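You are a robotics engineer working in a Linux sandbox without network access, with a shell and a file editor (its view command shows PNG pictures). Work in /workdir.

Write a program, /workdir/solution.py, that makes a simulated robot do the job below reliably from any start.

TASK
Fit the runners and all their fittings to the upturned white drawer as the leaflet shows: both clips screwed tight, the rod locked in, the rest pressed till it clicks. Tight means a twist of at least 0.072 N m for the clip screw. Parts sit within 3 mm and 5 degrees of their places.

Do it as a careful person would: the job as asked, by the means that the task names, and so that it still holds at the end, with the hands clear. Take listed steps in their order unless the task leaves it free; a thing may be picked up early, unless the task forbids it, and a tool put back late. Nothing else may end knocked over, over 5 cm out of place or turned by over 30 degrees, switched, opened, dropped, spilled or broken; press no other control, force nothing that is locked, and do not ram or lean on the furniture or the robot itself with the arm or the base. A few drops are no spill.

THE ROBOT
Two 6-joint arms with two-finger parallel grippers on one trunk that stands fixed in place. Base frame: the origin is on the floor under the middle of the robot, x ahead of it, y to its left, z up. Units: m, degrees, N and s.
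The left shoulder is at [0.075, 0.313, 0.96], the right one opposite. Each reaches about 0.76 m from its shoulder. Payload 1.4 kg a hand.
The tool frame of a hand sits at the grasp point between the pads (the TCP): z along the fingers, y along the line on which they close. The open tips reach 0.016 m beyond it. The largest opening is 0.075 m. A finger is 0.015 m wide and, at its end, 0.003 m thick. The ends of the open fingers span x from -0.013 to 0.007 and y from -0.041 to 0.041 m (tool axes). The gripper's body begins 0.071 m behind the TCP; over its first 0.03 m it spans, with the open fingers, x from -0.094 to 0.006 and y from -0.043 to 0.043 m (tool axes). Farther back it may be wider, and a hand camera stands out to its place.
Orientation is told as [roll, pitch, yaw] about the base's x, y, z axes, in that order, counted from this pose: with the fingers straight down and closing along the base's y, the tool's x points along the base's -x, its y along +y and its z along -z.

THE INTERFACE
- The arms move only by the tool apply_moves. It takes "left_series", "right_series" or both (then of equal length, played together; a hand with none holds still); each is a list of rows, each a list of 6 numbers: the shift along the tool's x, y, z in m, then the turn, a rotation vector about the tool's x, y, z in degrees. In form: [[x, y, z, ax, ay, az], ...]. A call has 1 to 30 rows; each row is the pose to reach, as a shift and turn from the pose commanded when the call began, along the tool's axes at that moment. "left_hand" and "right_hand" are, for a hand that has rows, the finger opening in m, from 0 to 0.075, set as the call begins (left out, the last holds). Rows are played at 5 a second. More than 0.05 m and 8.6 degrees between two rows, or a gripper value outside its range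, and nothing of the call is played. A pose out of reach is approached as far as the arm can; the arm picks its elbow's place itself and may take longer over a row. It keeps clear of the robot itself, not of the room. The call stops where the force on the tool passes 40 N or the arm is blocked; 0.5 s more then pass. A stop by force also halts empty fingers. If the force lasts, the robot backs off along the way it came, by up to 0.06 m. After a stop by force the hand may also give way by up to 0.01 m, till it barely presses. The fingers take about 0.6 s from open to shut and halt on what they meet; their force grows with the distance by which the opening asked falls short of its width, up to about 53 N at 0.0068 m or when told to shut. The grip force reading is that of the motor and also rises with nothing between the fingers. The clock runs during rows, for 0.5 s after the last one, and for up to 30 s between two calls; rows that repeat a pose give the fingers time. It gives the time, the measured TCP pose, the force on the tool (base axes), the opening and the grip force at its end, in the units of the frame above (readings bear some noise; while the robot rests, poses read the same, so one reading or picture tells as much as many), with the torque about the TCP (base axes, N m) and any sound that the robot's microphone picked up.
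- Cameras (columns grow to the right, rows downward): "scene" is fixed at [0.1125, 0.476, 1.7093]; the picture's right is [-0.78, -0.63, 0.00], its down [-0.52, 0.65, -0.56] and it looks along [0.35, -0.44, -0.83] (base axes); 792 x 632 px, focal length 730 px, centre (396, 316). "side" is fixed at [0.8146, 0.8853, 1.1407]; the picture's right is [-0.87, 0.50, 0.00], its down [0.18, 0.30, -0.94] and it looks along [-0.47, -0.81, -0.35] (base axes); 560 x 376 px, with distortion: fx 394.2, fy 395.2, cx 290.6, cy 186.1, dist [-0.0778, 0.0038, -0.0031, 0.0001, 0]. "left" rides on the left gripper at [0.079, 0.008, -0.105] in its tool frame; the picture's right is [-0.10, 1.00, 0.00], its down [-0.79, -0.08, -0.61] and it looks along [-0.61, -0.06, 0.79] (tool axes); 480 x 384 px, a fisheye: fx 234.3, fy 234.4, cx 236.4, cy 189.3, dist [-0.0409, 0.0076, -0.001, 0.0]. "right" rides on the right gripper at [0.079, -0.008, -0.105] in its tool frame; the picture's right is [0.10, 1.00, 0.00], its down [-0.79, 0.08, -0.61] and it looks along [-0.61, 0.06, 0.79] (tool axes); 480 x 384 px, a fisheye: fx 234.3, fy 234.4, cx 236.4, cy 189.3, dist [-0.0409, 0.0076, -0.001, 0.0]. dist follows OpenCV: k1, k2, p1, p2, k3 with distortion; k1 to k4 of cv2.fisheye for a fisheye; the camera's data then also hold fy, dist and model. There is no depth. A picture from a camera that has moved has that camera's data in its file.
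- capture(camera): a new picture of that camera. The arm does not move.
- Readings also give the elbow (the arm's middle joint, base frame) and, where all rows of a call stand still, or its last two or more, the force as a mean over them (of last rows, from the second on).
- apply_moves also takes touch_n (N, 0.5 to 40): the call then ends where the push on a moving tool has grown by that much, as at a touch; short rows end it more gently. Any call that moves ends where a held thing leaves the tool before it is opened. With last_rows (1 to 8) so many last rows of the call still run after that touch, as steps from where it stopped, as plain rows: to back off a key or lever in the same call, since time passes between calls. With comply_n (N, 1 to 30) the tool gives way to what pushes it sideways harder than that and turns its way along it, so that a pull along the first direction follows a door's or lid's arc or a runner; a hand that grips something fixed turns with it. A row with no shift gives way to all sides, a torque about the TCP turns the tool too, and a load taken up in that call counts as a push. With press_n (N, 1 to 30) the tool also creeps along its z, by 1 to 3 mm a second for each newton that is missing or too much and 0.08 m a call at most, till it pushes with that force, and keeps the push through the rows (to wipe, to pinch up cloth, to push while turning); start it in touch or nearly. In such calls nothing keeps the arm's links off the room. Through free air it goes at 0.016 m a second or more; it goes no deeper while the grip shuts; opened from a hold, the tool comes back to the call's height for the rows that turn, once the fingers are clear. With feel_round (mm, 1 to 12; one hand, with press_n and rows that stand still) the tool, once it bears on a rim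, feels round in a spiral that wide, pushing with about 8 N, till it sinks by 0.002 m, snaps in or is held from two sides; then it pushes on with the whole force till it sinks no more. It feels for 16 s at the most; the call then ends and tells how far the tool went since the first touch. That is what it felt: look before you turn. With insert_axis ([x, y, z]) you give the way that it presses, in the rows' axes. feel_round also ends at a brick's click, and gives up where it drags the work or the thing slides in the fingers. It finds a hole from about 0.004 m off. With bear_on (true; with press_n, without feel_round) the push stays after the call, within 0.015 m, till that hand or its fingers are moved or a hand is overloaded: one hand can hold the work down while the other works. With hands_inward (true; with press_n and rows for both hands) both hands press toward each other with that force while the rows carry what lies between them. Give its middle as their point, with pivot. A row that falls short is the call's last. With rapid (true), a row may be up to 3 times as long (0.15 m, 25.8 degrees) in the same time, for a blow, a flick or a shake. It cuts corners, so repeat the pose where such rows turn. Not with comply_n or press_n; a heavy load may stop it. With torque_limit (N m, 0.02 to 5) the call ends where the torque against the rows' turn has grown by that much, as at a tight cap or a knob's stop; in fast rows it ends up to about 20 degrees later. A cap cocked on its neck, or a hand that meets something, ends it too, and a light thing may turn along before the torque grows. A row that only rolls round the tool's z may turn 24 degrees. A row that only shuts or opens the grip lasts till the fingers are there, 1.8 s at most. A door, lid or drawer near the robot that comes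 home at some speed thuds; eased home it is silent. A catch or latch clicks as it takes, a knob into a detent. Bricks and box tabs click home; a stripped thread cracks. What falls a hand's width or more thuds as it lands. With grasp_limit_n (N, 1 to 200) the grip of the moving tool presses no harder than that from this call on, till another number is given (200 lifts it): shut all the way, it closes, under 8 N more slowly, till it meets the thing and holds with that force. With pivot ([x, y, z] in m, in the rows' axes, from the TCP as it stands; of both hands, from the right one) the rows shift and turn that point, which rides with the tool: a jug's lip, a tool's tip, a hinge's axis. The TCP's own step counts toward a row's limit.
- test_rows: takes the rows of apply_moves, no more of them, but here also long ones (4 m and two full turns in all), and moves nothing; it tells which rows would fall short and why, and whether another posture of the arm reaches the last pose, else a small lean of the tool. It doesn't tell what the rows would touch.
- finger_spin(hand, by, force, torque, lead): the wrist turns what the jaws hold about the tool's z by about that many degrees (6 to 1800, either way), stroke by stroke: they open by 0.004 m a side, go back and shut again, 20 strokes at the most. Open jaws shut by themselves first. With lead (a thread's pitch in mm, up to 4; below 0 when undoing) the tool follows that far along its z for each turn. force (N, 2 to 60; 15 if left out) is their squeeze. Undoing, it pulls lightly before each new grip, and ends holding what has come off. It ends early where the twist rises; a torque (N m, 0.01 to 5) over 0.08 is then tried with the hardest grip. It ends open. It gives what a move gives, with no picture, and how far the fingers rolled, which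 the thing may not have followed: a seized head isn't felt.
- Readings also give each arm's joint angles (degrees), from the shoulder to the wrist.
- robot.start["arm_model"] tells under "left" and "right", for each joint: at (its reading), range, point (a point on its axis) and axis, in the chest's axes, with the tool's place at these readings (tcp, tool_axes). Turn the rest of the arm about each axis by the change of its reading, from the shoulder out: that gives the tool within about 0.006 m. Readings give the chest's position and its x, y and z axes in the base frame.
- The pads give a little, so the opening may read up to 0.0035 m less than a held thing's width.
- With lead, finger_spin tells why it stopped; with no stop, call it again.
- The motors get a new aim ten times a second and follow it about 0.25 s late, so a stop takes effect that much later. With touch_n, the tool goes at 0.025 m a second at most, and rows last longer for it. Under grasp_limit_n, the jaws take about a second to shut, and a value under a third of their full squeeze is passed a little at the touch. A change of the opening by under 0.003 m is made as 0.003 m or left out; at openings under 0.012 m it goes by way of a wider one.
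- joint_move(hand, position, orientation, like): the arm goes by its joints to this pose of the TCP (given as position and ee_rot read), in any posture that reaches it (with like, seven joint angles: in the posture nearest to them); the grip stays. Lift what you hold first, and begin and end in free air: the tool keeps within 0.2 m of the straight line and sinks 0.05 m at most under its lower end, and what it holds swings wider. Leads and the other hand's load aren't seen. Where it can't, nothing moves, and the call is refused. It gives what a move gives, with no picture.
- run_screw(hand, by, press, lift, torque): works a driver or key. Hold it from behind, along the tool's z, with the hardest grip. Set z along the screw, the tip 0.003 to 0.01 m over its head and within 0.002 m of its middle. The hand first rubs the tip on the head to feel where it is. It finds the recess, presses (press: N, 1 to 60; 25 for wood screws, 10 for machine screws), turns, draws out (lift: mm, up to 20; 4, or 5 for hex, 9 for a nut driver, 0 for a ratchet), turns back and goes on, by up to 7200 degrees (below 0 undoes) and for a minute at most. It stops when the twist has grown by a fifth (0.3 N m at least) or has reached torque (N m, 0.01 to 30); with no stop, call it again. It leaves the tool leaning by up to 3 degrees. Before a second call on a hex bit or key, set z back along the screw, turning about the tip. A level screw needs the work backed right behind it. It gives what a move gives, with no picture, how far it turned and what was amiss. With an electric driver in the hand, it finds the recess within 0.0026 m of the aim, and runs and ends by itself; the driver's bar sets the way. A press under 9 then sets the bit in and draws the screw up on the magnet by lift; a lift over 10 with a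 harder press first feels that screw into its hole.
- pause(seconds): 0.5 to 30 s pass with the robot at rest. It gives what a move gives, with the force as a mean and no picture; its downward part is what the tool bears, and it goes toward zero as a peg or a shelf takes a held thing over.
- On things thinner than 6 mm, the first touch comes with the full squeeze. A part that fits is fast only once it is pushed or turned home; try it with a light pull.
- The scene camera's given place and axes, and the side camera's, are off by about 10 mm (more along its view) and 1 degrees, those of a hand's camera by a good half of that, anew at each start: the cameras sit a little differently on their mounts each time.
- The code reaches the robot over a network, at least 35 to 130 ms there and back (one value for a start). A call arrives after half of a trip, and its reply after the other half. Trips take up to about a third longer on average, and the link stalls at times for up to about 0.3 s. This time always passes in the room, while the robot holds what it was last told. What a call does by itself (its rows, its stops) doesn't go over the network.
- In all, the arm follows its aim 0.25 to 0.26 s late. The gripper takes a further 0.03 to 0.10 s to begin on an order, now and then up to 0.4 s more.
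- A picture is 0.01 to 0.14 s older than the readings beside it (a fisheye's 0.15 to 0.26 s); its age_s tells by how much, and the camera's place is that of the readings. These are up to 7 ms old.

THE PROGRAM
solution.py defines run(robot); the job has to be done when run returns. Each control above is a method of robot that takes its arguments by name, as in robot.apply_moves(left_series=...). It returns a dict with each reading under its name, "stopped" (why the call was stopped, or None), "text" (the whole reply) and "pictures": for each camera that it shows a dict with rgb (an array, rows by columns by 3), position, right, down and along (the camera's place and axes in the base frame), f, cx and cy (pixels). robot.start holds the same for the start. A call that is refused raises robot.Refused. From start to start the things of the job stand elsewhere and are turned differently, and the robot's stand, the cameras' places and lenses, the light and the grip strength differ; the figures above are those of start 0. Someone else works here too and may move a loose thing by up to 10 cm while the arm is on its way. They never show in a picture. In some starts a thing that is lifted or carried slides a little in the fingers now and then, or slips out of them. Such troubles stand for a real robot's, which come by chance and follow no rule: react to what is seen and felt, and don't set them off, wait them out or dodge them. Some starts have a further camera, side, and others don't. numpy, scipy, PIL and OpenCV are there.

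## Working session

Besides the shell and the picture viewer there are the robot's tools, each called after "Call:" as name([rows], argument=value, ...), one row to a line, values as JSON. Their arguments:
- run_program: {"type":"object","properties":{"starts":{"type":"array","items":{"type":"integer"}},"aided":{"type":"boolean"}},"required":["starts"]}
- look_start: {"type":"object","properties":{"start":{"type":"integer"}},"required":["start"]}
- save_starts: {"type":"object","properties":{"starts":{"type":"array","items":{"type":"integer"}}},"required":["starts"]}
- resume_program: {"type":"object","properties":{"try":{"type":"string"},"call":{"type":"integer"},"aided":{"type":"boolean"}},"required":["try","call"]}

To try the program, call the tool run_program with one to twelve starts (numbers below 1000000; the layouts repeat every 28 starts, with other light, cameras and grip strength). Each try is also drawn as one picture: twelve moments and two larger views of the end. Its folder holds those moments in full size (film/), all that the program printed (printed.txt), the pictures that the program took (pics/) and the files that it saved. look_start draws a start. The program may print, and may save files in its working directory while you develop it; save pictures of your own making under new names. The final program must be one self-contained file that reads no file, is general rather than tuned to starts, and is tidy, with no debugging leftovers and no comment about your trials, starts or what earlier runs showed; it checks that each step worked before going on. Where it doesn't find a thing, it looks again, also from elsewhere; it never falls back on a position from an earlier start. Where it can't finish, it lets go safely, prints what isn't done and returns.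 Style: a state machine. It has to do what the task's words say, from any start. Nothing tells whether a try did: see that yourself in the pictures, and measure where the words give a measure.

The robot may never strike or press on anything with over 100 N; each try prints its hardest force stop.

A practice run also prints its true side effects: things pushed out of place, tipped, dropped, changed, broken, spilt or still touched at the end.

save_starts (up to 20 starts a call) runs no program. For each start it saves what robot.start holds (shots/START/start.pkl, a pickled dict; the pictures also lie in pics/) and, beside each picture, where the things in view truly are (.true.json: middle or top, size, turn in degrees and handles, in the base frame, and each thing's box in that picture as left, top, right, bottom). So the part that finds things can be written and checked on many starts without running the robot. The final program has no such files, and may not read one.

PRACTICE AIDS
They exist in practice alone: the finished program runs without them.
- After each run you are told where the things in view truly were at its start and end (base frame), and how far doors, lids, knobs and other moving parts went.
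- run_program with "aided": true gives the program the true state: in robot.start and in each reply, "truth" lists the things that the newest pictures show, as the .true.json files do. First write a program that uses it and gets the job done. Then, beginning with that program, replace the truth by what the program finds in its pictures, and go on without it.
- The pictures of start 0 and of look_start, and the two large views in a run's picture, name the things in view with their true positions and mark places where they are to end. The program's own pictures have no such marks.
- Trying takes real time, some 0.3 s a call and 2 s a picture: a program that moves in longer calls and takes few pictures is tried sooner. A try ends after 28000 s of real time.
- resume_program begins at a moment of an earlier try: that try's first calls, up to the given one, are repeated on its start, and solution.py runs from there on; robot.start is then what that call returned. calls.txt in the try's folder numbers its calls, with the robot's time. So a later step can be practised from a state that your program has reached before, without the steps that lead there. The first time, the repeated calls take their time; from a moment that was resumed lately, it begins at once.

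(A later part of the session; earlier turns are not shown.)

```bash
cd /workdir; cat src/e_arm.py; cat src/a_base.py
```

```text
# ---------------------------------------------------------------- one arm

PLAY = np.radians([0.35, 1.2, 0.9, 0.7, 0.55, 0.6])
SHAKE = vec(1, -1, 1, -1, 1, 1)
SHOULDER, WRIST_JOINTS = np.eye(6)[1], vec(0, 0, 0, 1, 1, 1)
SWINGS = (1.9, -1.45, 0.9)
USUAL_BIAS = np.radians([0.03, 0.1, 0.2, 0, 0, 0.08])
FLOOR = LOW + vec(0.02, 0.02, 0.33, 0.02, 0.02, 0.02)
TRUNK = Shape([box('hand', -50, 166, -440, 440, 790, 857)], 100)


def play_at(q):
    """How far each joint's command leads it before friction lets it move; the shoulder's play grows with its load."""
    return PLAY * (1 + SHOULDER * max(2.4 * levers(q[None])[0, 1] - 0.75, -0.1))


def spaced(poses, pace):
    """These poses, with more between those that are too far apart for one row."""
    rows = poses[:1]
    for before, T in zip(poses, poses[1:]):
        shift, swing = gap(before, T)
        n = int(max(shift / 0.048, swing / 8.3) / pace) + 1
        rows += [blend(before, T, (i + 1) / n) for i in range(n)]
    return rows


class Calibration:
    """Learns the true tool pose, in the board frame, for the joint angles that are read.

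    The state holds the base's pose, joint offsets, the tool's offset, backlash, sag and a local remainder.
    """

    SPREAD = np.r_[[0.025, 0.025, 0.012], np.radians([1, 1, 2]), np.radians([0.6, 1.0, 1.0, 3.5, 2.0, 1.5]), [0.003, 0.003, 0.005],
                   np.radians([1.0] * 3), np.radians([0.08] * 6), np.radians([0, 1.5, 1.5, 4.0, 2.0, 0])]
    USUAL = np.r_[np.zeros(14), 0.005, np.zeros(3), np.radians([0.22, 0.08, 0.03, 0.08, 0.13, 0.08, 0, 2.0, -1.0, 5.0, 2.5, 0])]
    LOCAL = np.r_[[0.0006] * 3, np.radians([0.12] * 3)]

    def __init__(self, hand, board):
        self.hand, self.start, self.pivot = hand, inv(board), vec(0, 0.2 * SIGN[hand], 0.1)
        self.x = np.r_[self.USUAL, np.zeros(6)]
        self.P = np.diag(np.r_[self.SPREAD, self.LOCAL] ** 2)
        self.last, self.base = None, self.start

    def _kept(self, q):
        return 0.0 if self.last is None else math.exp(-norm(q - self.last) / 0.5)

    def _bent(self, q, lag=0.0):
        return q + self.x[6:12] + self.x[18:24] * np.tanh(lag / PLAY) + self.x[24:30] * levers(q)

    def _features(self, q, lag):
        T, none = self.true(q, lag), np.zeros((3, 3))
        J, R = np.kron(np.eye(2), self.base[:3, :3]) @ jacobian(self.hand, self._bent(q[None], lag)[0]), T[:3, :3]
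        lever = np.cross(np.eye(3), T[:3, 3] - self.pivot).T
        return np.hstack([np.r_[np.eye(3), none], np.r_[lever, np.eye(3)], J, np.r_[R, none], np.r_[none, R],
                          J * np.tanh(lag / PLAY), J * levers(q[None])])

    def excess(self, q, lag, goal):
        """How far the joints truly stand from where they would at the readings goal."""
        return (self._bent(q[None], lag) - self._bent(goal[None]))[0]

    def doubt(self, q):
        F = self._features(q, 0.0)
        return F @ self.P[:-6, :-6] @ F.T + np.diag(self.LOCAL ** 2)

    def true_many(self, q, lag=0.0):
        R, p = forward_many(self.hand, self._bent(q, lag))
        return self.base[:3, :3] @ R @ exp3(self.x[15:18]), apply(self.base, p + R @ self.x[12:15])

    def true(self, q, lag=0.0):
        (R,), (p,) = self.true_many(q[None], lag)
        return nudge(self._kept(q) * self.x[-6:], p) @ pose(R, p)

    def joints_many(self, R, p, opening=WIDEST):
        """Joint angles, and their room, at which the tool truly has these many poses."""
        back = inv(self.base)
        R = back[:3, :3] @ R @ exp3(-self.x[15:18])
        q = bent = solve_many(self.hand, R, apply(back, p) - R @ self.x[12:15])
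        for _ in range(3):
            q = q + bent - self._bent(q)
        return q, np.where(bent[:, 2] > FORE_BEND + 0.05, room_of(self.hand, q, opening), -10)

    def joints(self, T):
        q = self.joints_many(T[None, :3, :3], T[None, :3, 3])[0][0]
        T = nudge(-self._kept(q) * self.x[-6:], T[:3, 3]) @ T
        return self.joints_many(T[None, :3, :3], T[None, :3, 3])[0][0]

    def learn(self, q, lag, T, before, after):
        """Takes in a tool pose T that was fitted under the covariance before and came out with the covariance after."""
        kept, expected = self._kept(q), self.true(q, lag)
        fade = np.r_[np.ones(len(self.x) - 6), [kept] * 6]
        self.x, self.P, self.last = self.x * fade, self.P * np.outer(fade, fade), q
        self.P[-6:, -6:] += np.diag(self.LOCAL ** 2 * (1.03 - kept ** 2))
        H, miss = np.c_[self._features(q, lag), np.eye(6)], offset_of(T @ inv(expected), expected[:3, 3])
        if miss @ np.linalg.solve(before, miss) > 20:
            self.P[:2, :2] += 0.5 * np.outer(miss[:2], miss[:2])
            self.P[-6:, -6:] += 0.25 * np.outer(miss, miss)
        news = np.linalg.inv(after) - np.linalg.inv(before)
        gain = self.P @ H.T @ np.linalg.inv(np.eye(6) + news @ H @ self.P @ H.T)
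        self.x, self.P = self.x + gain @ np.linalg.solve(after, miss), self.P - gain @ news @ H @ self.P
        self.base = nudge(self.x[:6], self.pivot) @ self.start

    def follow(self, M, doubt):
        """Takes in that the board has slid by M, give or take the doubt."""
        self.start = self.base = inv(M) @ self.base
        self.x[:6], self.last = 0, None
        self.P[(0, 1, 5), (0, 1, 5)] += (doubt * vec(1, 1, 2)) ** 2


class Arm:
    """Moves one hand. Its joints are soft springs with friction, so fine moves shake them loose."""

    def __init__(self, robot, hand):
        self.robot, self.hand, self.side = robot, hand, SIGN[hand]
        self.gripper, self.calibration = Gripper(hand), Calibration(hand, pose())
        self.mount = self.gripper.camera
        self.opening, self.heard, self.bias, self.adrift = WIDEST, [], USUAL_BIAS, False
        self.burden, self.burden_at, self.way_back = 0.0, np.zeros(3), []
        self.rest, self.shunned = solve(hand, pose(turn(EY, -25) @ DOWN, (0.32, 0.44 * self.side, 1.04))), []
        self.take(robot.start)
        self.command = self.read

    def take(self, reply):
        self.reply, self.read = reply, read_pose(self.hand, reply)
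        self.q = solve(self.hand, self.read)
        self.listen(reply)
        self.width, self.squeeze = reply[self.hand + '_grip_width'], reply[self.hand + '_grasp_force']
        self.force = np.array(reply.get(self.hand + '_mean force', reply[self.hand + '_ft_force']))

    def listen(self, reply):
        self.heard += re.findall('snap|click|pop|crack|thud', str(reply.get('heard', '')))

    def lag(self):
        return np.clip(self.q - solve(self.hand, self.command), -2 * PLAY, 2 * PLAY)

    def pose(self):
        return self.calibration.true(self.q, self.lag())

    def joints_for(self, T):
        return self.calibration.joints(T)

    def allowed(self, q, opening):
        """These joint angles, kept within their ranges and out of the zone round the trunk."""
        q = np.clip(q, FLOOR, HIGH - 0.02)
        room = trunk_room(self.hand, q + np.vstack([0 * PLAY, 0.1 * np.diag(PLAY)]), np.full(7, opening))
        slope = (room[1:] - room[0]) / 0.1
        return q + PLAY * slope * np.clip(-room[0], 0, 0.008) / (slope @ slope + 1e-6)

    def play(self, path, opening=None, **options):
        """Commands these joint angles in turn, one a row; tells whether it got to the end.
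        It goes on past a few rows that fall somewhat short, as they do next to the trunk."""
        poses = [forward(self.hand, self.allowed(q, opening or self.width)) for q in path]
        if opening is not None:
            self.opening = options[self.hand + '_hand'] = float(np.clip(opening, 0, WIDEST))
        shorts = 0
        while poses:
            rows = spaced([self.command] + poses, 3 if options.get('rapid') else 1)
            rows, poses = rows[:31], rows[31:]
            self.take(self.robot.apply_moves(**{self.hand + '_series': rows_of(rows[0], rows[1:])}, **options))
            self.command = rows[-1]
            if self.reply['stopped']:
                self.command, self.adrift = self.read, True
                return False
            remarks = ' '.join(str(value) for name, value in self.reply.items() if 'out of reach' in name)
            short = re.search(r'row (\d+).*?short by (\d+\.?\d*)', remarks)
            if short:
                row, lack = int(short[1]), float(short[2])
                self.command = blend(rows[row], rows[row - 1], min(lack / (gap(rows[row], rows[row - 1])[0] + 1e-9), 1))
                poses, shorts = rows[row + 1:] + poses, shorts + 1
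                self.adrift |= shorts > 3
                if shorts > 8 or lack > (0.032 if poses else 0.005):
                    self.way_back = [solve(self.hand, T) for T in rows[row - 1::-1][:2]]
                    return False
        return True

    def back_off(self):
        """Comes to rest after a stop; from a row that fell short, it goes back along the way it came."""
        path, self.way_back = self.way_back, []
        self.play(path + (path[-1:] or [solve(self.hand, self.command)]) * 3)

    def hold(self, rows=1, opening=None, **options):
        return self.play([solve(self.hand, self.command)] * rows, opening, **options)

    def flex(self, q, force, point):
        """How far the joints give under a force at a point of the tool."""
        lever = forward(self.hand, q)[:3, :3] @ point
        return jacobian(self.hand, q).T @ np.r_[force, np.cross(lever, force)] / SPRING

    def aim(self, q):
        """The command under which the arm, with what it carries, rests at these joint angles."""
        return q - self.bias - self.flex(q, -self.burden * EZ, self.burden_at)

    def led(self, path):
        """Rows along these joint angles in which each joint's command leads it by its friction's play."""
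        return [self.aim(q) + play_at(q) * np.clip((q - before) / 0.003, -1, 1) for before, q in zip([self.q] + path, path)]

    def glide(self, goals, opening=None):
        """Goes through these joint angles, straight in joint space."""
        path, q = [], self.q
        for goal in goals:
            middle = [forward(self.hand, q + (goal - q) * s) for s in (0, 0.5, 1)]
            shift, swing = np.add(gap(*middle[:2]), gap(*middle[1:]))
            n = int(max(shift / 0.04, swing / 7.5, np.abs(goal - q).max() / 0.2)) + 1
            path += [q + (goal - q) * (i + 1) / n for i in range(n)]
            q = goal
        path = self.led(path)
        done = self.play(path + path[-1:] * 2, opening)
        self.adrift |= np.abs((self.q - q) / play_at(q)).max() > 4.5
        return done

    @staticmethod
    def shaken(centres, sizes, joints=1):
        """Rows that swing the joints about these centres, by so many times their friction's play."""
        return [q + joints * SHAKE * np.sign(size) * (play + (abs(size) - 1) * PLAY ** 2 / play)
                for q, size, play in zip(centres, sizes, map(play_at, centres)) for _ in (0, 1)]

    def through(self, poses, size=1.25):
        """Rows that lead through these true poses, swinging so that friction doesn't bend the way."""
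        return self.shaken([self.aim(self.joints_for(T)) for T in poses], size * (-1.0) ** np.arange(len(poses), 0, -1))

    def settle(self, T, by=(), opening=None, first=(), **options):
        """Comes to rest at the true pose T in free air, by way of some poses."""
        q = self.aim(self.joints_for(T))
        return self.play(list(first) + self.through(by) + self.shaken([q] * 3, SWINGS) + [q], opening, **options)

    def anchor(self, T):
        """Finds what the arm is commanded after a stop, from where it comes to rest when it is sent to T in free air.
        A large correction that doesn't help is taken back, as something then holds the arm."""
        goal, changes, last = self.joints_for(T), np.zeros(6), np.inf
        for _ in range(4):
            rests = []
            for way in (-1, 1, -1, 1):
                if not self.play(self.shaken([self.aim(goal)] * 3, way * vec(*SWINGS)) + [self.aim(goal)]):
                    return False
                rests.append(self.q)
            miss = np.mean(rests, 0) - goal
            miss *= miss ** 2 / (miss ** 2 + (0.2 * play_at(goal)) ** 2)
            size = gap(forward(self.hand, goal + miss), forward(self.hand, goal))[0]
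            note('anchor', np.degrees(np.mean(rests, 0) - goal) * 10, size * 1e3)
            held_up = size > max(0.7 * last, 0.007)
            self.command = forward(self.hand, solve(self.hand, self.command) + (-changes if held_up else miss))
            changes, last, self.adrift = changes + miss, size, size > 0.007
            if held_up or not self.adrift:
                break
        return not self.adrift

    def adapt(self, T, gain):
        """Learns from where the arm has come to rest, sent to T, what its command is off by."""
        miss = np.clip(self.q - self.joints_for(T), -0.5 * PLAY, 0.5 * PLAY)
        self.bias = self.bias + gain * (miss + 0.5 * (USUAL_BIAS - self.bias))

    def trimming(self, goal, point, free):
        """What the free joints must add to the goal to bring the tool's point there while the others stay where they stuck,
        and by how much the point misses if the shoulder alone moves."""
        J, excess = jacobian(self.hand, goal), self.calibration.excess(self.q, self.lag(), goal)
        J[:3] += np.cross(J[3:].T, forward(self.hand, goal)[:3, :3] @ point).T
        J *= vec(1, 1, 0.3 + 0.7 * free[1], 0.02, 0.02, 0.05)[:, None]
        miss = J @ excess
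        return np.linalg.lstsq(J * free, -J @ (excess * (1 - free)), rcond=1e-6)[0], norm(miss - J[:, 1] * miss[2] / J[2, 1])

    def trim(self, T):
        """Brings the fingertips to where they are at the pose T by the wrist alone."""
        goal = self.joints_for(T)
        q = np.where(WRIST_JOINTS, self.aim(goal) + self.trimming(goal, TIP * EZ, WRIST_JOINTS)[0], solve(self.hand, self.command))
        return self.play(self.shaken([q] * 3, SWINGS, WRIST_JOINTS) + [q])

    def land(self, T, point, force, by=()):
        """Shakes the hand to rest just over the pose T, lowers it by the shoulder alone and bears on lightly at the point."""
        goal, point = self.joints_for(T), apply(inv(T), point)
        lower = SHOULDER / -jacobian(self.hand, goal)[2, 1]
        over, down = self.aim(goal) - 0.0035 * lower, 0.0045 * lower + SHOULDER * play_at(goal)
        if not self.play(self.through(by) + self.shaken([over] * 3, SWINGS) + [over]):
            return False
        change, miss = self.trimming(goal, point, WRIST_JOINTS + SHOULDER)
        rows, down = [], down + change * SHOULDER
        if miss > 0.0006:
            over = over + change * WRIST_JOINTS
            rows = self.shaken([over] * 3, SWINGS, WRIST_JOINTS)
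        load, wrist = self.flex(goal, -force * EZ, point), WRIST_JOINTS * SHAKE * PLAY
        bearing = [over + down + share * load + swing * wrist for share, swing in ((0.6, 1), (1, 1), (1, -1), (1, -1), (1, 0))]
        return self.play(rows + [over + 0.6 * down, over + down] + bearing)

    def miss(self, T):
        return apply(self.pose(), TIP * EZ) - apply(T, TIP * EZ)

    def pushing(self, T, force, point):
        """The command that makes the tool, held at T, push with this force through this point."""
        q = self.joints_for(T)
        return self.aim(q) + self.flex(q, force, apply(inv(T), point))

    def view(self):
        reply = self.robot.capture(camera=self.hand)
        self.listen(reply)
        view = View(reply['pictures'][self.hand])
        view.T = self.pose() @ self.mount
        view.own, view.others = self.gripper.bodies(self.width, inv(self.mount)), [Body(TRUNK, self.calibration.base)]
        return view

    def find_mount(self, picture):
        """Takes the camera's true place on the gripper from the outlines of the fingers; tells how well they fit."""
        view, bodies = View(picture), self.gripper.bodies(self.width)
        view.T = self.gripper.camera
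        eye, prior = view.T[:3, 3], stiffness((0.004, 0.004, 0.009), 0.45, view.T[:3, :3])
        fit = max((Fit([view], bodies, [], eye, prior, start, (6, 4, 2.5, 1.5, 1.5)) for start in best_moves(view, bodies, eye, prior)),
                  key=lambda fit: fit.score)
        self.mount = inv(fit.M) @ view.T
        return fit.score
import math
import re

import cv2
import numpy as np
from scipy.spatial import ConvexHull
from scipy.spatial.transform import Rotation

MM = 1e-3
EX, EY, EZ = np.eye(3)
DOWN = np.diag([-1.0, 1.0, -1.0])


# ---------------------------------------------------------------- rigid motions

def vec(*values):
    return np.array(values, float)


def unit(v):
    return v / max(np.linalg.norm(v), 1e-12)


def norm(v):
    return float(np.linalg.norm(v))


def exp3(w):
    return cv2.Rodrigues(np.asarray(w, float))[0]


def log3(R):
    return Rotation.from_matrix(R).as_rotvec()


def turn(axis, degrees):
    return exp3(unit(np.asarray(axis, float)) * math.radians(degrees))


def angle(R):
    return math.degrees(math.acos(min(1.0, max(-1.0, (R[0, 0] + R[1, 1] + R[2, 2] - 1) / 2))))


def between(a, b):
    return math.degrees(math.acos(min(1.0, max(-1.0, float(unit(a) @ unit(b))))))


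def pose(R=None, p=(0, 0, 0)):
    T = np.eye(4)
    if R is not None:
        T[:3, :3] = R
    T[:3, 3] = p
    return T


def inv(T):
    return pose(T[:3, :3].T, -T[:3, :3].T @ T[:3, 3])


def apply(T, points):
    return np.asarray(points) @ T[:3, :3].T + T[:3, 3]


def shifted(T, d):
    return pose(T[:3, :3], T[:3, 3] + d)


def blend(A, B, s):
    R = A[:3, :3] @ exp3(s * log3(A[:3, :3].T @ B[:3, :3]))
    return pose(R, A[:3, 3] + s * (B[:3, 3] - A[:3, 3]))


def gap(A, B):
    return norm(A[:3, 3] - B[:3, 3]), angle(A[:3, :3].T @ B[:3, :3])


def from_rpy(rpy):
    return Rotation.from_euler('xyz', rpy, degrees=True).as_matrix() @ DOWN


# ---------------------------------------------------------------- arm kinematics

UPPER, FORE, LINK, FORE_BEND = 0.264, 0.25226, 0.074, math.radians(13.76)
WRIST = vec(-0.044, 0, -0.1663)
LOW = np.radians([-140, -88, 2, -88, -88, -118])
HIGH = np.radians([140, 118, 175, 88, 88, 118])
SPRING = vec(80, 80, 80, 10, 10, 10)
LEAST_BEND, WIDEST = 13, 0.075
HAND_CORNERS = np.array([[x, side * y, z, side * moves, margin] for side in (1, -1) for x, y, z, moves, margin in (
    (5, 2, 5, 1, 15), (7, 14, -34, 1, 18), (8, 24, -62, 1, 7), (-45, 18, -42, 1, 18), (-88, 24, -68, 1, 14),
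    (0, 37, -83, 0, 5), (-84, 37, -83, 0, 35))])
SIGN = {'left': 1, 'right': -1}


def rot_x(a):
    c, s = math.cos(a), math.sin(a)
    return np.array([[1, 0, 0], [0, c, -s], [0, s, c]])


def rot_y(a):
    c, s = math.cos(a), math.sin(a)
    return np.array([[c, 0, s], [0, 1, 0], [-s, 0, c]])


def rot_z(a):
    c, s = math.cos(a), math.sin(a)
    return np.array([[c, -s, 0], [s, c, 0], [0, 0, 1]])


def shoulder(hand):
    return vec(0.06, 0.3 * SIGN[hand], 0.96)


def chain(hand, q):
    """The tool's pose, and a point on each joint's axis with that axis."""
    Z = rot_z(q[0])
    along = lambda a: Z @ vec(math.sin(a), 0, math.cos(a))
    p1 = shoulder(hand) + 0.02 * Z[:, 0]
    p2 = p1 + UPPER * along(q[1])
    p3 = p2 + FORE * along(q[1] + q[2] - FORE_BEND)
    p4 = p3 + LINK * along(q[1] + q[2] + q[3])
    R4 = Z @ rot_y(q[1] + q[2] + q[3])
    R = R4 @ rot_x(q[4]) @ rot_z(q[5])
    points = np.array([shoulder(hand), p1, p2, p3, p4, p4])
    axes = np.array([EZ, Z[:, 1], Z[:, 1], Z[:, 1], R4[:, 0], R[:, 2]])
    return pose(R, p4 - R @ WRIST), points, axes


def forward(hand, q):
    return chain(hand, q)[0]


def forward_many(hand, q):
    a = np.cumsum(q[:, 1:4], 1) - [0, FORE_BEND, 0]
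    out, up = 0.02 + np.sin(a) @ [UPPER, FORE, LINK], np.cos(a) @ [UPPER, FORE, LINK]
    R = (Rotation.from_euler('ZYX', np.c_[q[:, 0], a[:, 2], q[:, 4]]) * Rotation.from_rotvec(q[:, 5:] * EZ)).as_matrix()
    return R, shoulder(hand) + np.c_[out * np.cos(q[:, 0]), out * np.sin(q[:, 0]), up] - R @ WRIST


def levers(q):
    """How far the hand's weight hangs out from each joint."""
    a = np.cumsum(q[:, 1:4], 1) - [0, FORE_BEND, 0]
    c, s = np.cos(q[:, 4]), np.sin(q[:, 4])
    x, y = 0.014 * np.cos(q[:, 5]), 0.014 * np.sin(q[:, 5])
    out = np.sin(a) * [UPPER, FORE, LINK]
    out[:, 2] += np.cos(a[:, 2]) * x + np.sin(a[:, 2]) * (y * s + 0.0663 * c)
    return np.c_[0 * x, np.cumsum(out[:, ::-1], 1)[:, ::-1], (0.0663 * s - y * c) * np.cos(a[:, 2]), 0 * x]


def balls_at(hand, R, p, q):
    """Centres of the balls that cover the camera, the hand's motor (two) and the wrist (three)."""
    on_hand = np.array([[87, 8.5 * SIGN[hand], -115], [-44, 0, -110], [-44, 0, -140]]) * MM @ R.transpose(0, 2, 1) + p[:, None]
    wrist = p + R @ WRIST
    across = np.cos(q[:, 5:]) * R[:, :, 0] - np.sin(q[:, 5:]) * R[:, :, 1]
    knuckle = wrist - LINK * (np.sin(q[:, 4:5]) * np.cross(R[:, :, 2], across) + np.cos(q[:, 4:5]) * R[:, :, 2])
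    return np.concatenate([on_hand, np.stack([wrist, wrist - 0.06 * across, knuckle], 1)], 1)


def trunk_room(hand, q, opening):
    """How far the arm stays outside the zone that the robot keeps free round its own trunk."""
    R, p = forward_many(hand, q)
    spread = HAND_CORNERS[:, 3:4] * (R[:, :, 1] * opening[:, None] / 2)[:, None]
    P = np.concatenate([balls_at(hand, R, p, q), HAND_CORNERS[:, :3] * MM @ R.transpose(0, 2, 1) + p[:, None] + spread], 1)
    bar = np.stack([P[..., 0] - 0.157, np.abs(P[..., 1]) - 0.43, np.abs(P[..., 2] - 0.824) - 0.031], -1)
    bar = np.linalg.norm(np.maximum(bar, 0), axis=-1) + np.minimum(bar.max(-1), 0)
    column = np.hypot(np.hypot(P[..., 0] - 0.06, np.abs(P[..., 1]) - 0.3), np.maximum(0.85 - P[..., 2], 0)) - 0.055
    return (np.minimum(bar, column) - np.r_[19, 36, 30, 41, 50, 56, HAND_CORNERS[:, 4]] * MM).min(1)


def room_of(hand, q, opening=WIDEST):
    """Degrees to the nearest joint limit, to the stretched elbow or, roughly, to the trunk."""
    room = np.minimum(np.degrees(np.minimum(q - LOW, HIGH - q).min(1)), (np.degrees(q[:, 2] - FORE_BEND) - LEAST_BEND) / 2)
    ahead = np.sin(np.cumsum(q[:, 1:4], 1) - [0, FORE_BEND, 0]) @ [UPPER, FORE, LINK] * np.cos(q[:, 0])
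    near = np.flatnonzero((room > -3) & (ahead < 0.3))
    if len(near):
        room[near] = np.minimum(room[near], trunk_room(hand, q[near], np.broadcast_to(opening, len(q))[near]) / (2.5 * MM))
    return room


def loaded(hand, q, points, force):
    """The commands under which the tool, held at these joint angles, pushes with a force at these points of its own."""
    def along(q):
        R, p = forward_many(hand, q)
        return (p + (R @ points[..., None])[..., 0]) @ force

    return q + np.array([along(q + 1e-4 * e) - along(q - 1e-4 * e) for e in np.eye(6)]).T / 2e-4 / SPRING


def jacobian(hand, q):
    T, points, axes = chain(hand, q)
    return np.vstack([np.cross(axes, T[:3, 3] - points).T, axes.T])


def solve_many(hand, R, p):
    """Elbow-up joint angles for many tool poses; one that is out of reach gets a stretched elbow."""
    w = p + R @ WRIST - shoulder(hand)
    q0 = np.arctan2(w[:, 1], w[:, 0])
    c, s = np.cos(q0)[:, None], np.sin(q0)[:, None]
    radial, side = c * R[:, 0] + s * R[:, 1], c * R[:, 1] - s * R[:, 0]
    q4 = -np.arcsin(np.clip(side[:, 2], -1, 1))
    q5 = np.arctan2(side[:, 0], side[:, 1])
    total = np.arctan2(radial[:, 2], R[:, 2, 2]) % (2 * math.pi)
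    r = np.hypot(w[:, 0], w[:, 1]) - 0.02 - LINK * np.sin(total)
    z = w[:, 2] - LINK * np.cos(total)
    bend = np.arccos(np.clip((r * r + z * z - UPPER ** 2 - FORE ** 2) / (2 * UPPER * FORE), -1, 1))
    q1 = np.arctan2(r, z) - np.arctan2(FORE * np.sin(bend), UPPER + FORE * np.cos(bend))
    return np.stack([q0, q1, bend + FORE_BEND, total - q1 - bend - FORE_BEND, q4, q5], 1)


def solve(hand, T):
    return solve_many(hand, T[None, :3, :3], T[None, :3, 3])[0]


def read_pose(hand, reply):
    return pose(from_rpy(reply[hand + '_ee_rot']), reply[hand + '_position'])


def rows_of(start, poses):
    back = inv(start)
    steps = [back @ T for T in poses]
    return [[float(v) for v in np.r_[S[:3, 3], np.degrees(log3(S[:3, :3]))]] for S in steps]
```

```bash
cd /workdir; sed -n 290,590p src/j_job.py
```

```text
        return self.choose

    def search(self, views, parts):
        for part in parts:
            if part.state == 'lost' and not part.touched:
                drawn, shown = self.in_slot(part, views)
                if drawn > 50 and shown > 0.55 * drawn:
                    part.T, part.state = part.slot, 'slot'
        self.identify(views, parts)

    # ------------------------------------------------------------ taking and carrying

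    def choose(self):
        """Picks what to do next. A part that has just been lost is looked for first."""
        part, self.parking = next((p for p in self.order if p.state != 'home'), None), None
        if part is None or self.hopeless(part):
            return self.restore
        if self.unsurveyed:
            return self.survey
        self.part = next((p for p in self.order if p.state == 'lost' and p.hint is not None), part)
        note_part(self)
        if self.part.state == 'lost':
            return self.find
        return self.tighten if part.state == 'set' and part.kind.name == 'screw' else self.take

    def hopeless(self, part):
        return part.tries > MOST_TRIES or self.troubles > MOST_TROUBLES

    def best_take(self, part):
        """The best way to take the part, with the hand on its side or, if that does badly, with the other."""
        space = self.space(part)
        plan = Plan(self.arms[part.hand], part, space)
        take = plan.take(part.failed)
        if part.state == 'loose' and (take is None or take.strain > 3.5):
            take = cheapest([take, Plan(self.arms[OTHER[part.hand]], part, space, plan).take(part.failed)])
        return take

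    def take(self):
        part = self.part
        self.grip = self.best_take(part)
        note_take(self, self.grip)
        awkward = part.state == 'loose' and (self.grip is None or self.grip.strain + len(part.failed) > 4.2)
        if self.parking == 'if it can be':
            part.spared += 1 if self.grip and self.grip.strain < 5 else 2
            return self.grasp if self.grip and self.grip.strain < 5 else self.choose
        remedy = (self.make_room() or self.remedy()) if awkward else None
        part.tries += remedy is None
        return remedy or (self.grasp if self.grip else self.lose(part.body().centre()))

    def confirm(self, view):
        """The part's pose from a close view, or None if it isn't where it was; a pose that was found twice is trusted."""
        part = self.part
        if part.state == 'loose':
            prior = stiffness((0.0015, 0.0015, 0.0012), (1.5, 1.5, 4))
        else:
            prior = stiffness((0.01, 0.0004, 0.0004), 0.3) if part.kind.name == 'rod' else stiffness(0.0004, 0.7)
        score, T = self.refit(view, part.T, prior)
        shown = self.shows(view, T)
        note('hover', round(score, 2), round(shown, 2), off(T, part.T), told_off(self, part, T))
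        if (score > 0.25 and shown > 0.4 or score > 0.45 and shown > 0.25 or shown > 0.7) and part.apart(T, part.T) < 0.006:
            return T
        if (part.state != 'loose' or part.glints) and shown > 0.4 or part.doubted is not None and part.apart(part.doubted, part.T) < 0.004:
            return part.T
        part.doubted = part.T
        return None

    def grasp(self):
        part, take = self.part, self.grip
        self.use(take.plan.arm.hand)
        arm, top = self.arm, apply(part.T, part.hull)[:, 2].max() - apply(take.tool, TIP * EZ)[2]
        heights = self.hover(take.tool, take.opening, min(max(top, 0.006), 0.022) + 0.007)
        T = self.confirm(self.look())
        if T is None:
            return self.lose(part.body().centre())
        M, part.T, part.doubted = T @ inv(part.T), T, None
        tool = M @ take.tool
        reached = self.reach(tool, [raised(tool, h, self.way_up(tool)) for h in heights]) < 0.003
        if reached:
            must(arm.hold(4, 0.0, grasp_limit_n=200))
            note('shut', arm.width, take.width, arm.squeeze)
        if not reached or arm.width < 0.003:
            part.failed.append(take.tool)
            arm.adrift |= not reached
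            must(arm.hold(3, take.opening))
            self.rise(heights[0])
            return self.choose if part.state != 'loose' and not reached else self.lose(part.body().centre())
        fitting = -0.0042 < arm.width - take.width < 0.001
        fixed, self.pressed_before = part.state != 'loose' and fitting, part.state == 'set' and part.kind.name not in ('clip', 'rod')
        part.state, part.touched, part.presumed = 'held', True, None
        self.held, self.width = take.held, max(arm.width + MM, take.width * fitting)
        view = self.look()
        self.held, self.seen = self.squared(inv(view.tool) @ M @ take.lying, take.held), 0.0 if fixed else 1.0
        self.sure = (self.see_held(view, 1.0 + take.rough, True) or fixed or fitting and bool(part.failed)) and not take.rough
        part.failed += [] if self.sure or take.rough else [take.tool]
        arm.burden, arm.burden_at, arm.heard, self.rounds = part.kind.weight, apply(self.held, part.balance), [], 0
        if self.pressed_before:
            self.target = part.nearest(part.seat, view.tool @ self.held)
            return self.press
        self.rise(0.024 if part.kind.name in ('screw', 'rod') else 0.016)
        return self.carry

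    @staticmethod
    def squared(held, planned):
        """The part's pose in the hand once the pads have turned and pushed it to lie flat between them."""
        axis, middle = planned[1, :3], apply(inv(planned), GRIP_POINT)
        swing = np.cross(held[:3, :3] @ axis, EY)
        held = nudge(np.r_[0, 0, 0, unit(swing) * math.asin(min(norm(swing), 1))], apply(held, middle)) @ held
        return shifted(held, -apply(held, middle)[1] * EY)

    def see_held(self, view, doubt=1.0, resting=False):
        """Corrects the part's pose in the hand from a view; tells whether the view showed it convincingly."""
        part, tool = self.part, view.tool
        fixed, R, pivot = self.scene.landmarks(part) + self.scene.surroundings(part), tool[:3, :3], apply(tool, GRIP_POINT)
        body = part.body(tool @ self.held)
        prior = stiffness(vec(0.7 * doubt, 0.25, 0.7 * doubt) * MM, (0.6, 1.5 * doubt, 0.6), R)
        ray, lying = unit(pivot - view.T[:3, 3]), resting * np.outer(EZ, EZ) / (0.35 * doubt * MM) ** 2
        prior[:3, :3] += lying if resting else np.outer(ray, ray) / (0.12 * MM) ** 2
        best = Fit([view], [body], fixed, pivot, prior, None, (4, 2.5, 1.5), 300)
        first = best.score
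        if best.score < min(0.75 * self.seen, 0.5) and (self.rounds or not part.glints):
            swung = not resting and (first < 0.3 or self.rounds > 0)
            prior = stiffness((0.003, 0.0003, 0.003), (0.8, 20 if swung else 2.5 * doubt, 0.8), R)
            prior[:3, :3] += lying
            for swing in (0, -15, 15, -35, 35) if swung else (0,):
                turned_by = nudge(np.r_[0, 0, 0, R[:, 1] * math.radians(swing)], pivot)
                for start in best_swings(view, [body.moved(turned_by)], fixed, 12, keep=1 + (swing == 0)):
                    shift = (apply(start, pivot) - pivot) @ R * vec(1, 0, 1) @ R.T
                    fit = Fit([view], [body], fixed, pivot, prior, shifted(turned_by, shift), (5, 3.5, 2.5, 1.5), 300)
                    near = swung or norm(apply(fit.M, pivot) - pivot) < 0.0055 and angle(fit.M[:3, :3]) < 8 * doubt
                    if near and fit.score > max(best.score, first + 0.12, 0.42) and fit.count > 15:
                        best = fit
        note('held', round(first, 2), round(best.score, 2), best.count, off(inv(tool) @ best.M @ body.T, self.held), told_off(self, part, best.M @ body.T))
        if best.score > 0.25 and best.count > 8:
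            self.held = inv(tool) @ best.M @ body.T
        self.seen = max(best.score, 0.35)
        return best.score > 0.33 and best.count > 8 or part.glints

    def holding(self):
        must(self.arm.width > 0.003)

    def carry(self):
        self.holding()
        home = self.sure and not self.parking and not self.hopeless(self.part)
        self.target, self.rest = self.grip.plan.leave(self.held, self.width, home)
        note_leave(self, (self.target, self.rest))
        return self.insert if self.rest == SEAT else self.lay

    def lay(self):
        """Lays the held part down, to take it anew."""
        part, arm, space = self.part, self.arm, self.space()
        tool = self.target @ inv(self.held)
        heights = self.hover(tool)
        self.holding()
        self.see_held(self.look())
        corners = apply(tool @ self.held, part.hull)
        tips = skin_at(tool[None, :3, :3], tool[None, :3, 3], self.width + 0.007)[0]
        points = np.vstack([corners, tips])
        clear = points[:, 2] - space.height(points)
        tool = raised(tool, -clear.min())
        must(arm.land(tool, points[clear.argmin()], 0.5, [raised(tool, h) for h in heights]))
        self.release()
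        place = part.body().centre()
        note('laid', place * 1e3, told(self, part, place))
        found = self.inspect(place, [part])
        part.spills += [self.rest] * (not found or part.nearest_rest() != self.rest)
        return self.choose if found else self.lose(place)

    def release(self):
        part, arm, T, space = self.part, self.arm, self.arm.pose(), self.space()
        gaps = np.minimum(self.width + 2 * vec(6, 3.5, 1.7) * MM, WIDEST)
        levels = space.clearance(arm.hand, *stack([raised(T, MM)] * 3), np.tile(arm.q, (3, 1)), gaps, 2)
        part.T, part.state, self.held, arm.burden = T @ self.held, 'loose', None, 0.0
        must(arm.hold(2, gaps[np.argmax(levels + vec(0, 0.1, 0.2) * (levels == 0))]))
        self.rise(0.028)

    # ------------------------------------------------------------ bringing a part into reach

    def remedy(self):
        """The state that makes a part before or behind the board easier to take, or None."""
        part, corners = self.part, apply(self.part.T, self.part.hull)
        x, y, _ = part.body().centre()
        hand, behind, beside = 'left' if y > 0 else 'right', corners[:, 0].min() - 0.175, np.abs(corners[:, 1]).min() > 0.435
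        if corners[:, 2].min() > 0.012 or abs(x) < 0.172:
            return None
        if x < 0:
            return None if beside else self.pushing(hand)
        state = self.pulling(hand) if behind < 0.045 and not beside else None
        if state is None and part.hooked < MOST_HOOKS and (beside or behind > 0.022):
            length = 0.06 if beside else np.clip(behind - 0.018, 0.02, 0.06)
            self.stroke = hook(self.arms[hand], part, self.space(part), self.space(), length)
            state = self.draw if self.stroke else None
        if state is None and not beside and (self.grip is None or self.grip.strain + len(part.failed) > 6):
            return self.pulling(hand) or (self.pulling(OTHER[hand]) if abs(y) < 0.2 else None)
        return state

    def make_room(self):
        """The state that lays aside a loose part which keeps the hand from this one, or None."""
        middle = self.part.body().centre()
        for other in self.order if self.grip is None or self.grip.strain > 6 else ():
            close = other is not self.part and norm(other.body().centre() - middle) < 0.09 + other.shape.radius
            if close and other.state == 'loose' and not other.touched and other.spared < 2:
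                self.part, self.parking = other, 'if it can be'
                note_part(self)
                return self.take
        return None

    def pushing(self, hand):
        room = min(foot_at(self.scene.feet, 0.43 * SIGN[hand]) - 0.197, 0.075 if self.grip is None else 0.045) - self.scene.displaced(hand)
        return self.sliding(hand, np.clip(room, 0, 0.03))

    def pulling(self, hand):
        return self.sliding(hand, -np.clip(0.13 + self.scene.displaced(hand), 0, 0.055))

    def sliding(self, hand, distance):
        """The state that slides this hand's end of the board away by the distance, or by as much as it can; or None."""
        space = self.space()
        for share in (1, 0.7, 0.45):
            if abs(share * distance) > 0.012 and self.drags < MOST_DRAGS and handle(self.arms[hand], space, share * distance) is not None:
                self.shift = hand, share * distance
                return self.clear
        return None

    def clear(self):
        """Before the board is slid, finds every part and lays aside those that it could push off the table or out of reach."""
        hand, distance = self.shift
        for self.part in [p for p in self.order if p.state in ('lost', 'loose') and not self.hopeless(p)]:
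            if self.part.state == 'lost':
                note_part(self)
                return self.find
            middle, corners = self.part.body().centre(), apply(self.part.T, self.part.hull)
            moved = apply(slide(hand, distance), middle)
            if distance < 0:
                swept = apply(inv(self.scene.table.T), moved)[0] < -0.15
            else:
                swept = 0 < corners[:, 0].min() < 0.175 + 1.3 * (moved - middle)[0] - 0.006 and self.part.spared < 2
            if swept and corners[:, 2].min() < 0.012 and np.abs(corners[:, 1]).min() < 0.45:
                note_part(self)
                self.parking = 'by all means' if distance < 0 else 'if it can be'
                return self.take
        return self.drag

    def drag(self):
        """Slides one end of the board along the table; the hand bears some of its weight meanwhile."""
        hand, distance = self.shift
        self.use(hand)
        arm, way = self.arm, np.sign(distance) * self.scene.table.T[:3, 0]
        self.part, self.grip, self.drags = None, None, self.drags + 1
        tool, width = handle(arm, self.space(), distance), HANDLES[hand][2]
        must(tool is not None)
        note('drag', hand, distance, att(tool), tool[:3, 3] * 1e3)
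        heights = self.hover(tool, width + 0.012, 0.02)
        self.look()
        self.reach(tool, [raised(tool, h) for h in heights], 0.0018)
        must(arm.hold(4, 0.0, grasp_limit_n=200) and abs(arm.width - width) < 0.005)
        start, pull, self.dragged, self.after = arm.pose(), 5.0, 0.0, self.relocate

        def bearing(force):
            T = slide(hand, min(self.dragged / distance, 1) * distance) @ start
            return arm.pushing(T, force, apply(T, GRIP_POINT))

        for _ in range(45):
            free = arm.play([bearing(DRAG_LIFT * EZ + pull * way)] * 2)
            gain = (apply(arm.pose(), GRIP_POINT) - apply(start, GRIP_POINT))[0] - self.dragged
            self.dragged, pull = self.dragged + gain, pull + (gain * way[0] < 0.003)
            note('pull', pull, self.dragged * 1e3, arm.force, arm.width)
            arrived = self.dragged > max(distance - 0.009, 0.009) if distance > 0 else self.dragged < distance + 0.002
            if arrived or not free or pull > 20 or gain * way[0] < -0.005 or arm.width < width - 0.006:
                break
        if free:
            distance = self.dragged or distance
            arm.play([bearing(share * (DRAG_LIFT * EZ + 0.6 * pull * way)) for share in (0.8, 0.5, 0.2, 0, 0)])
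        must(arm.hold(3, width + 0.012))
        self.rise(0.035)
        return self.relocate

    def relocate(self):
        """Finds where the board has got to. What lay loose by it may have moved, and is looked for anew."""
        arm, M, self.after = self.arm, slide(self.arm.hand, self.dragged), None
        for part in self.scene.parts:
            if part.state == 'loose' and apply(part.T, part.hull)[:, 2].min() < 0.011:
                part.state, part.hint, part.failed = 'lost', part.body().centre(), []
        self.scene.follow(M)
        for each in self.arms.values():
            each.calibration.follow(M, 0.01)
        guessed = arm.calibration.base
        self.tour(((0.0, 0.33), (0.0, 0.17), (0.08, 0.25)))
        M = guessed @ inv(arm.calibration.base)
        M = pose(turn(EZ, math.degrees(math.atan2(M[1, 0], M[0, 0]))), M[:3, 3] * vec(1, 1, 0))
        self.scene.follow(M)
        self.arms[OTHER[arm.hand]].calibration.follow(M, 0.0)
        note_board(self, M)
        return self.choose

    def draw(self):
        """Draws a part nearer along the table, with the shut fingertips."""
        part, middle, poses = self.part, self.part.body().centre(), self.stroke
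        self.use('left' if middle[1] > 0 else 'right')
        part.hooked += 1
        note('hook', len(poses), att(poses[0]), (apply(poses[0], TIP * EZ) - middle) * 1e3)
        arm, start = self.arm, poses[0]
        heights = self.hover(start, 0.0, 0.02)
```

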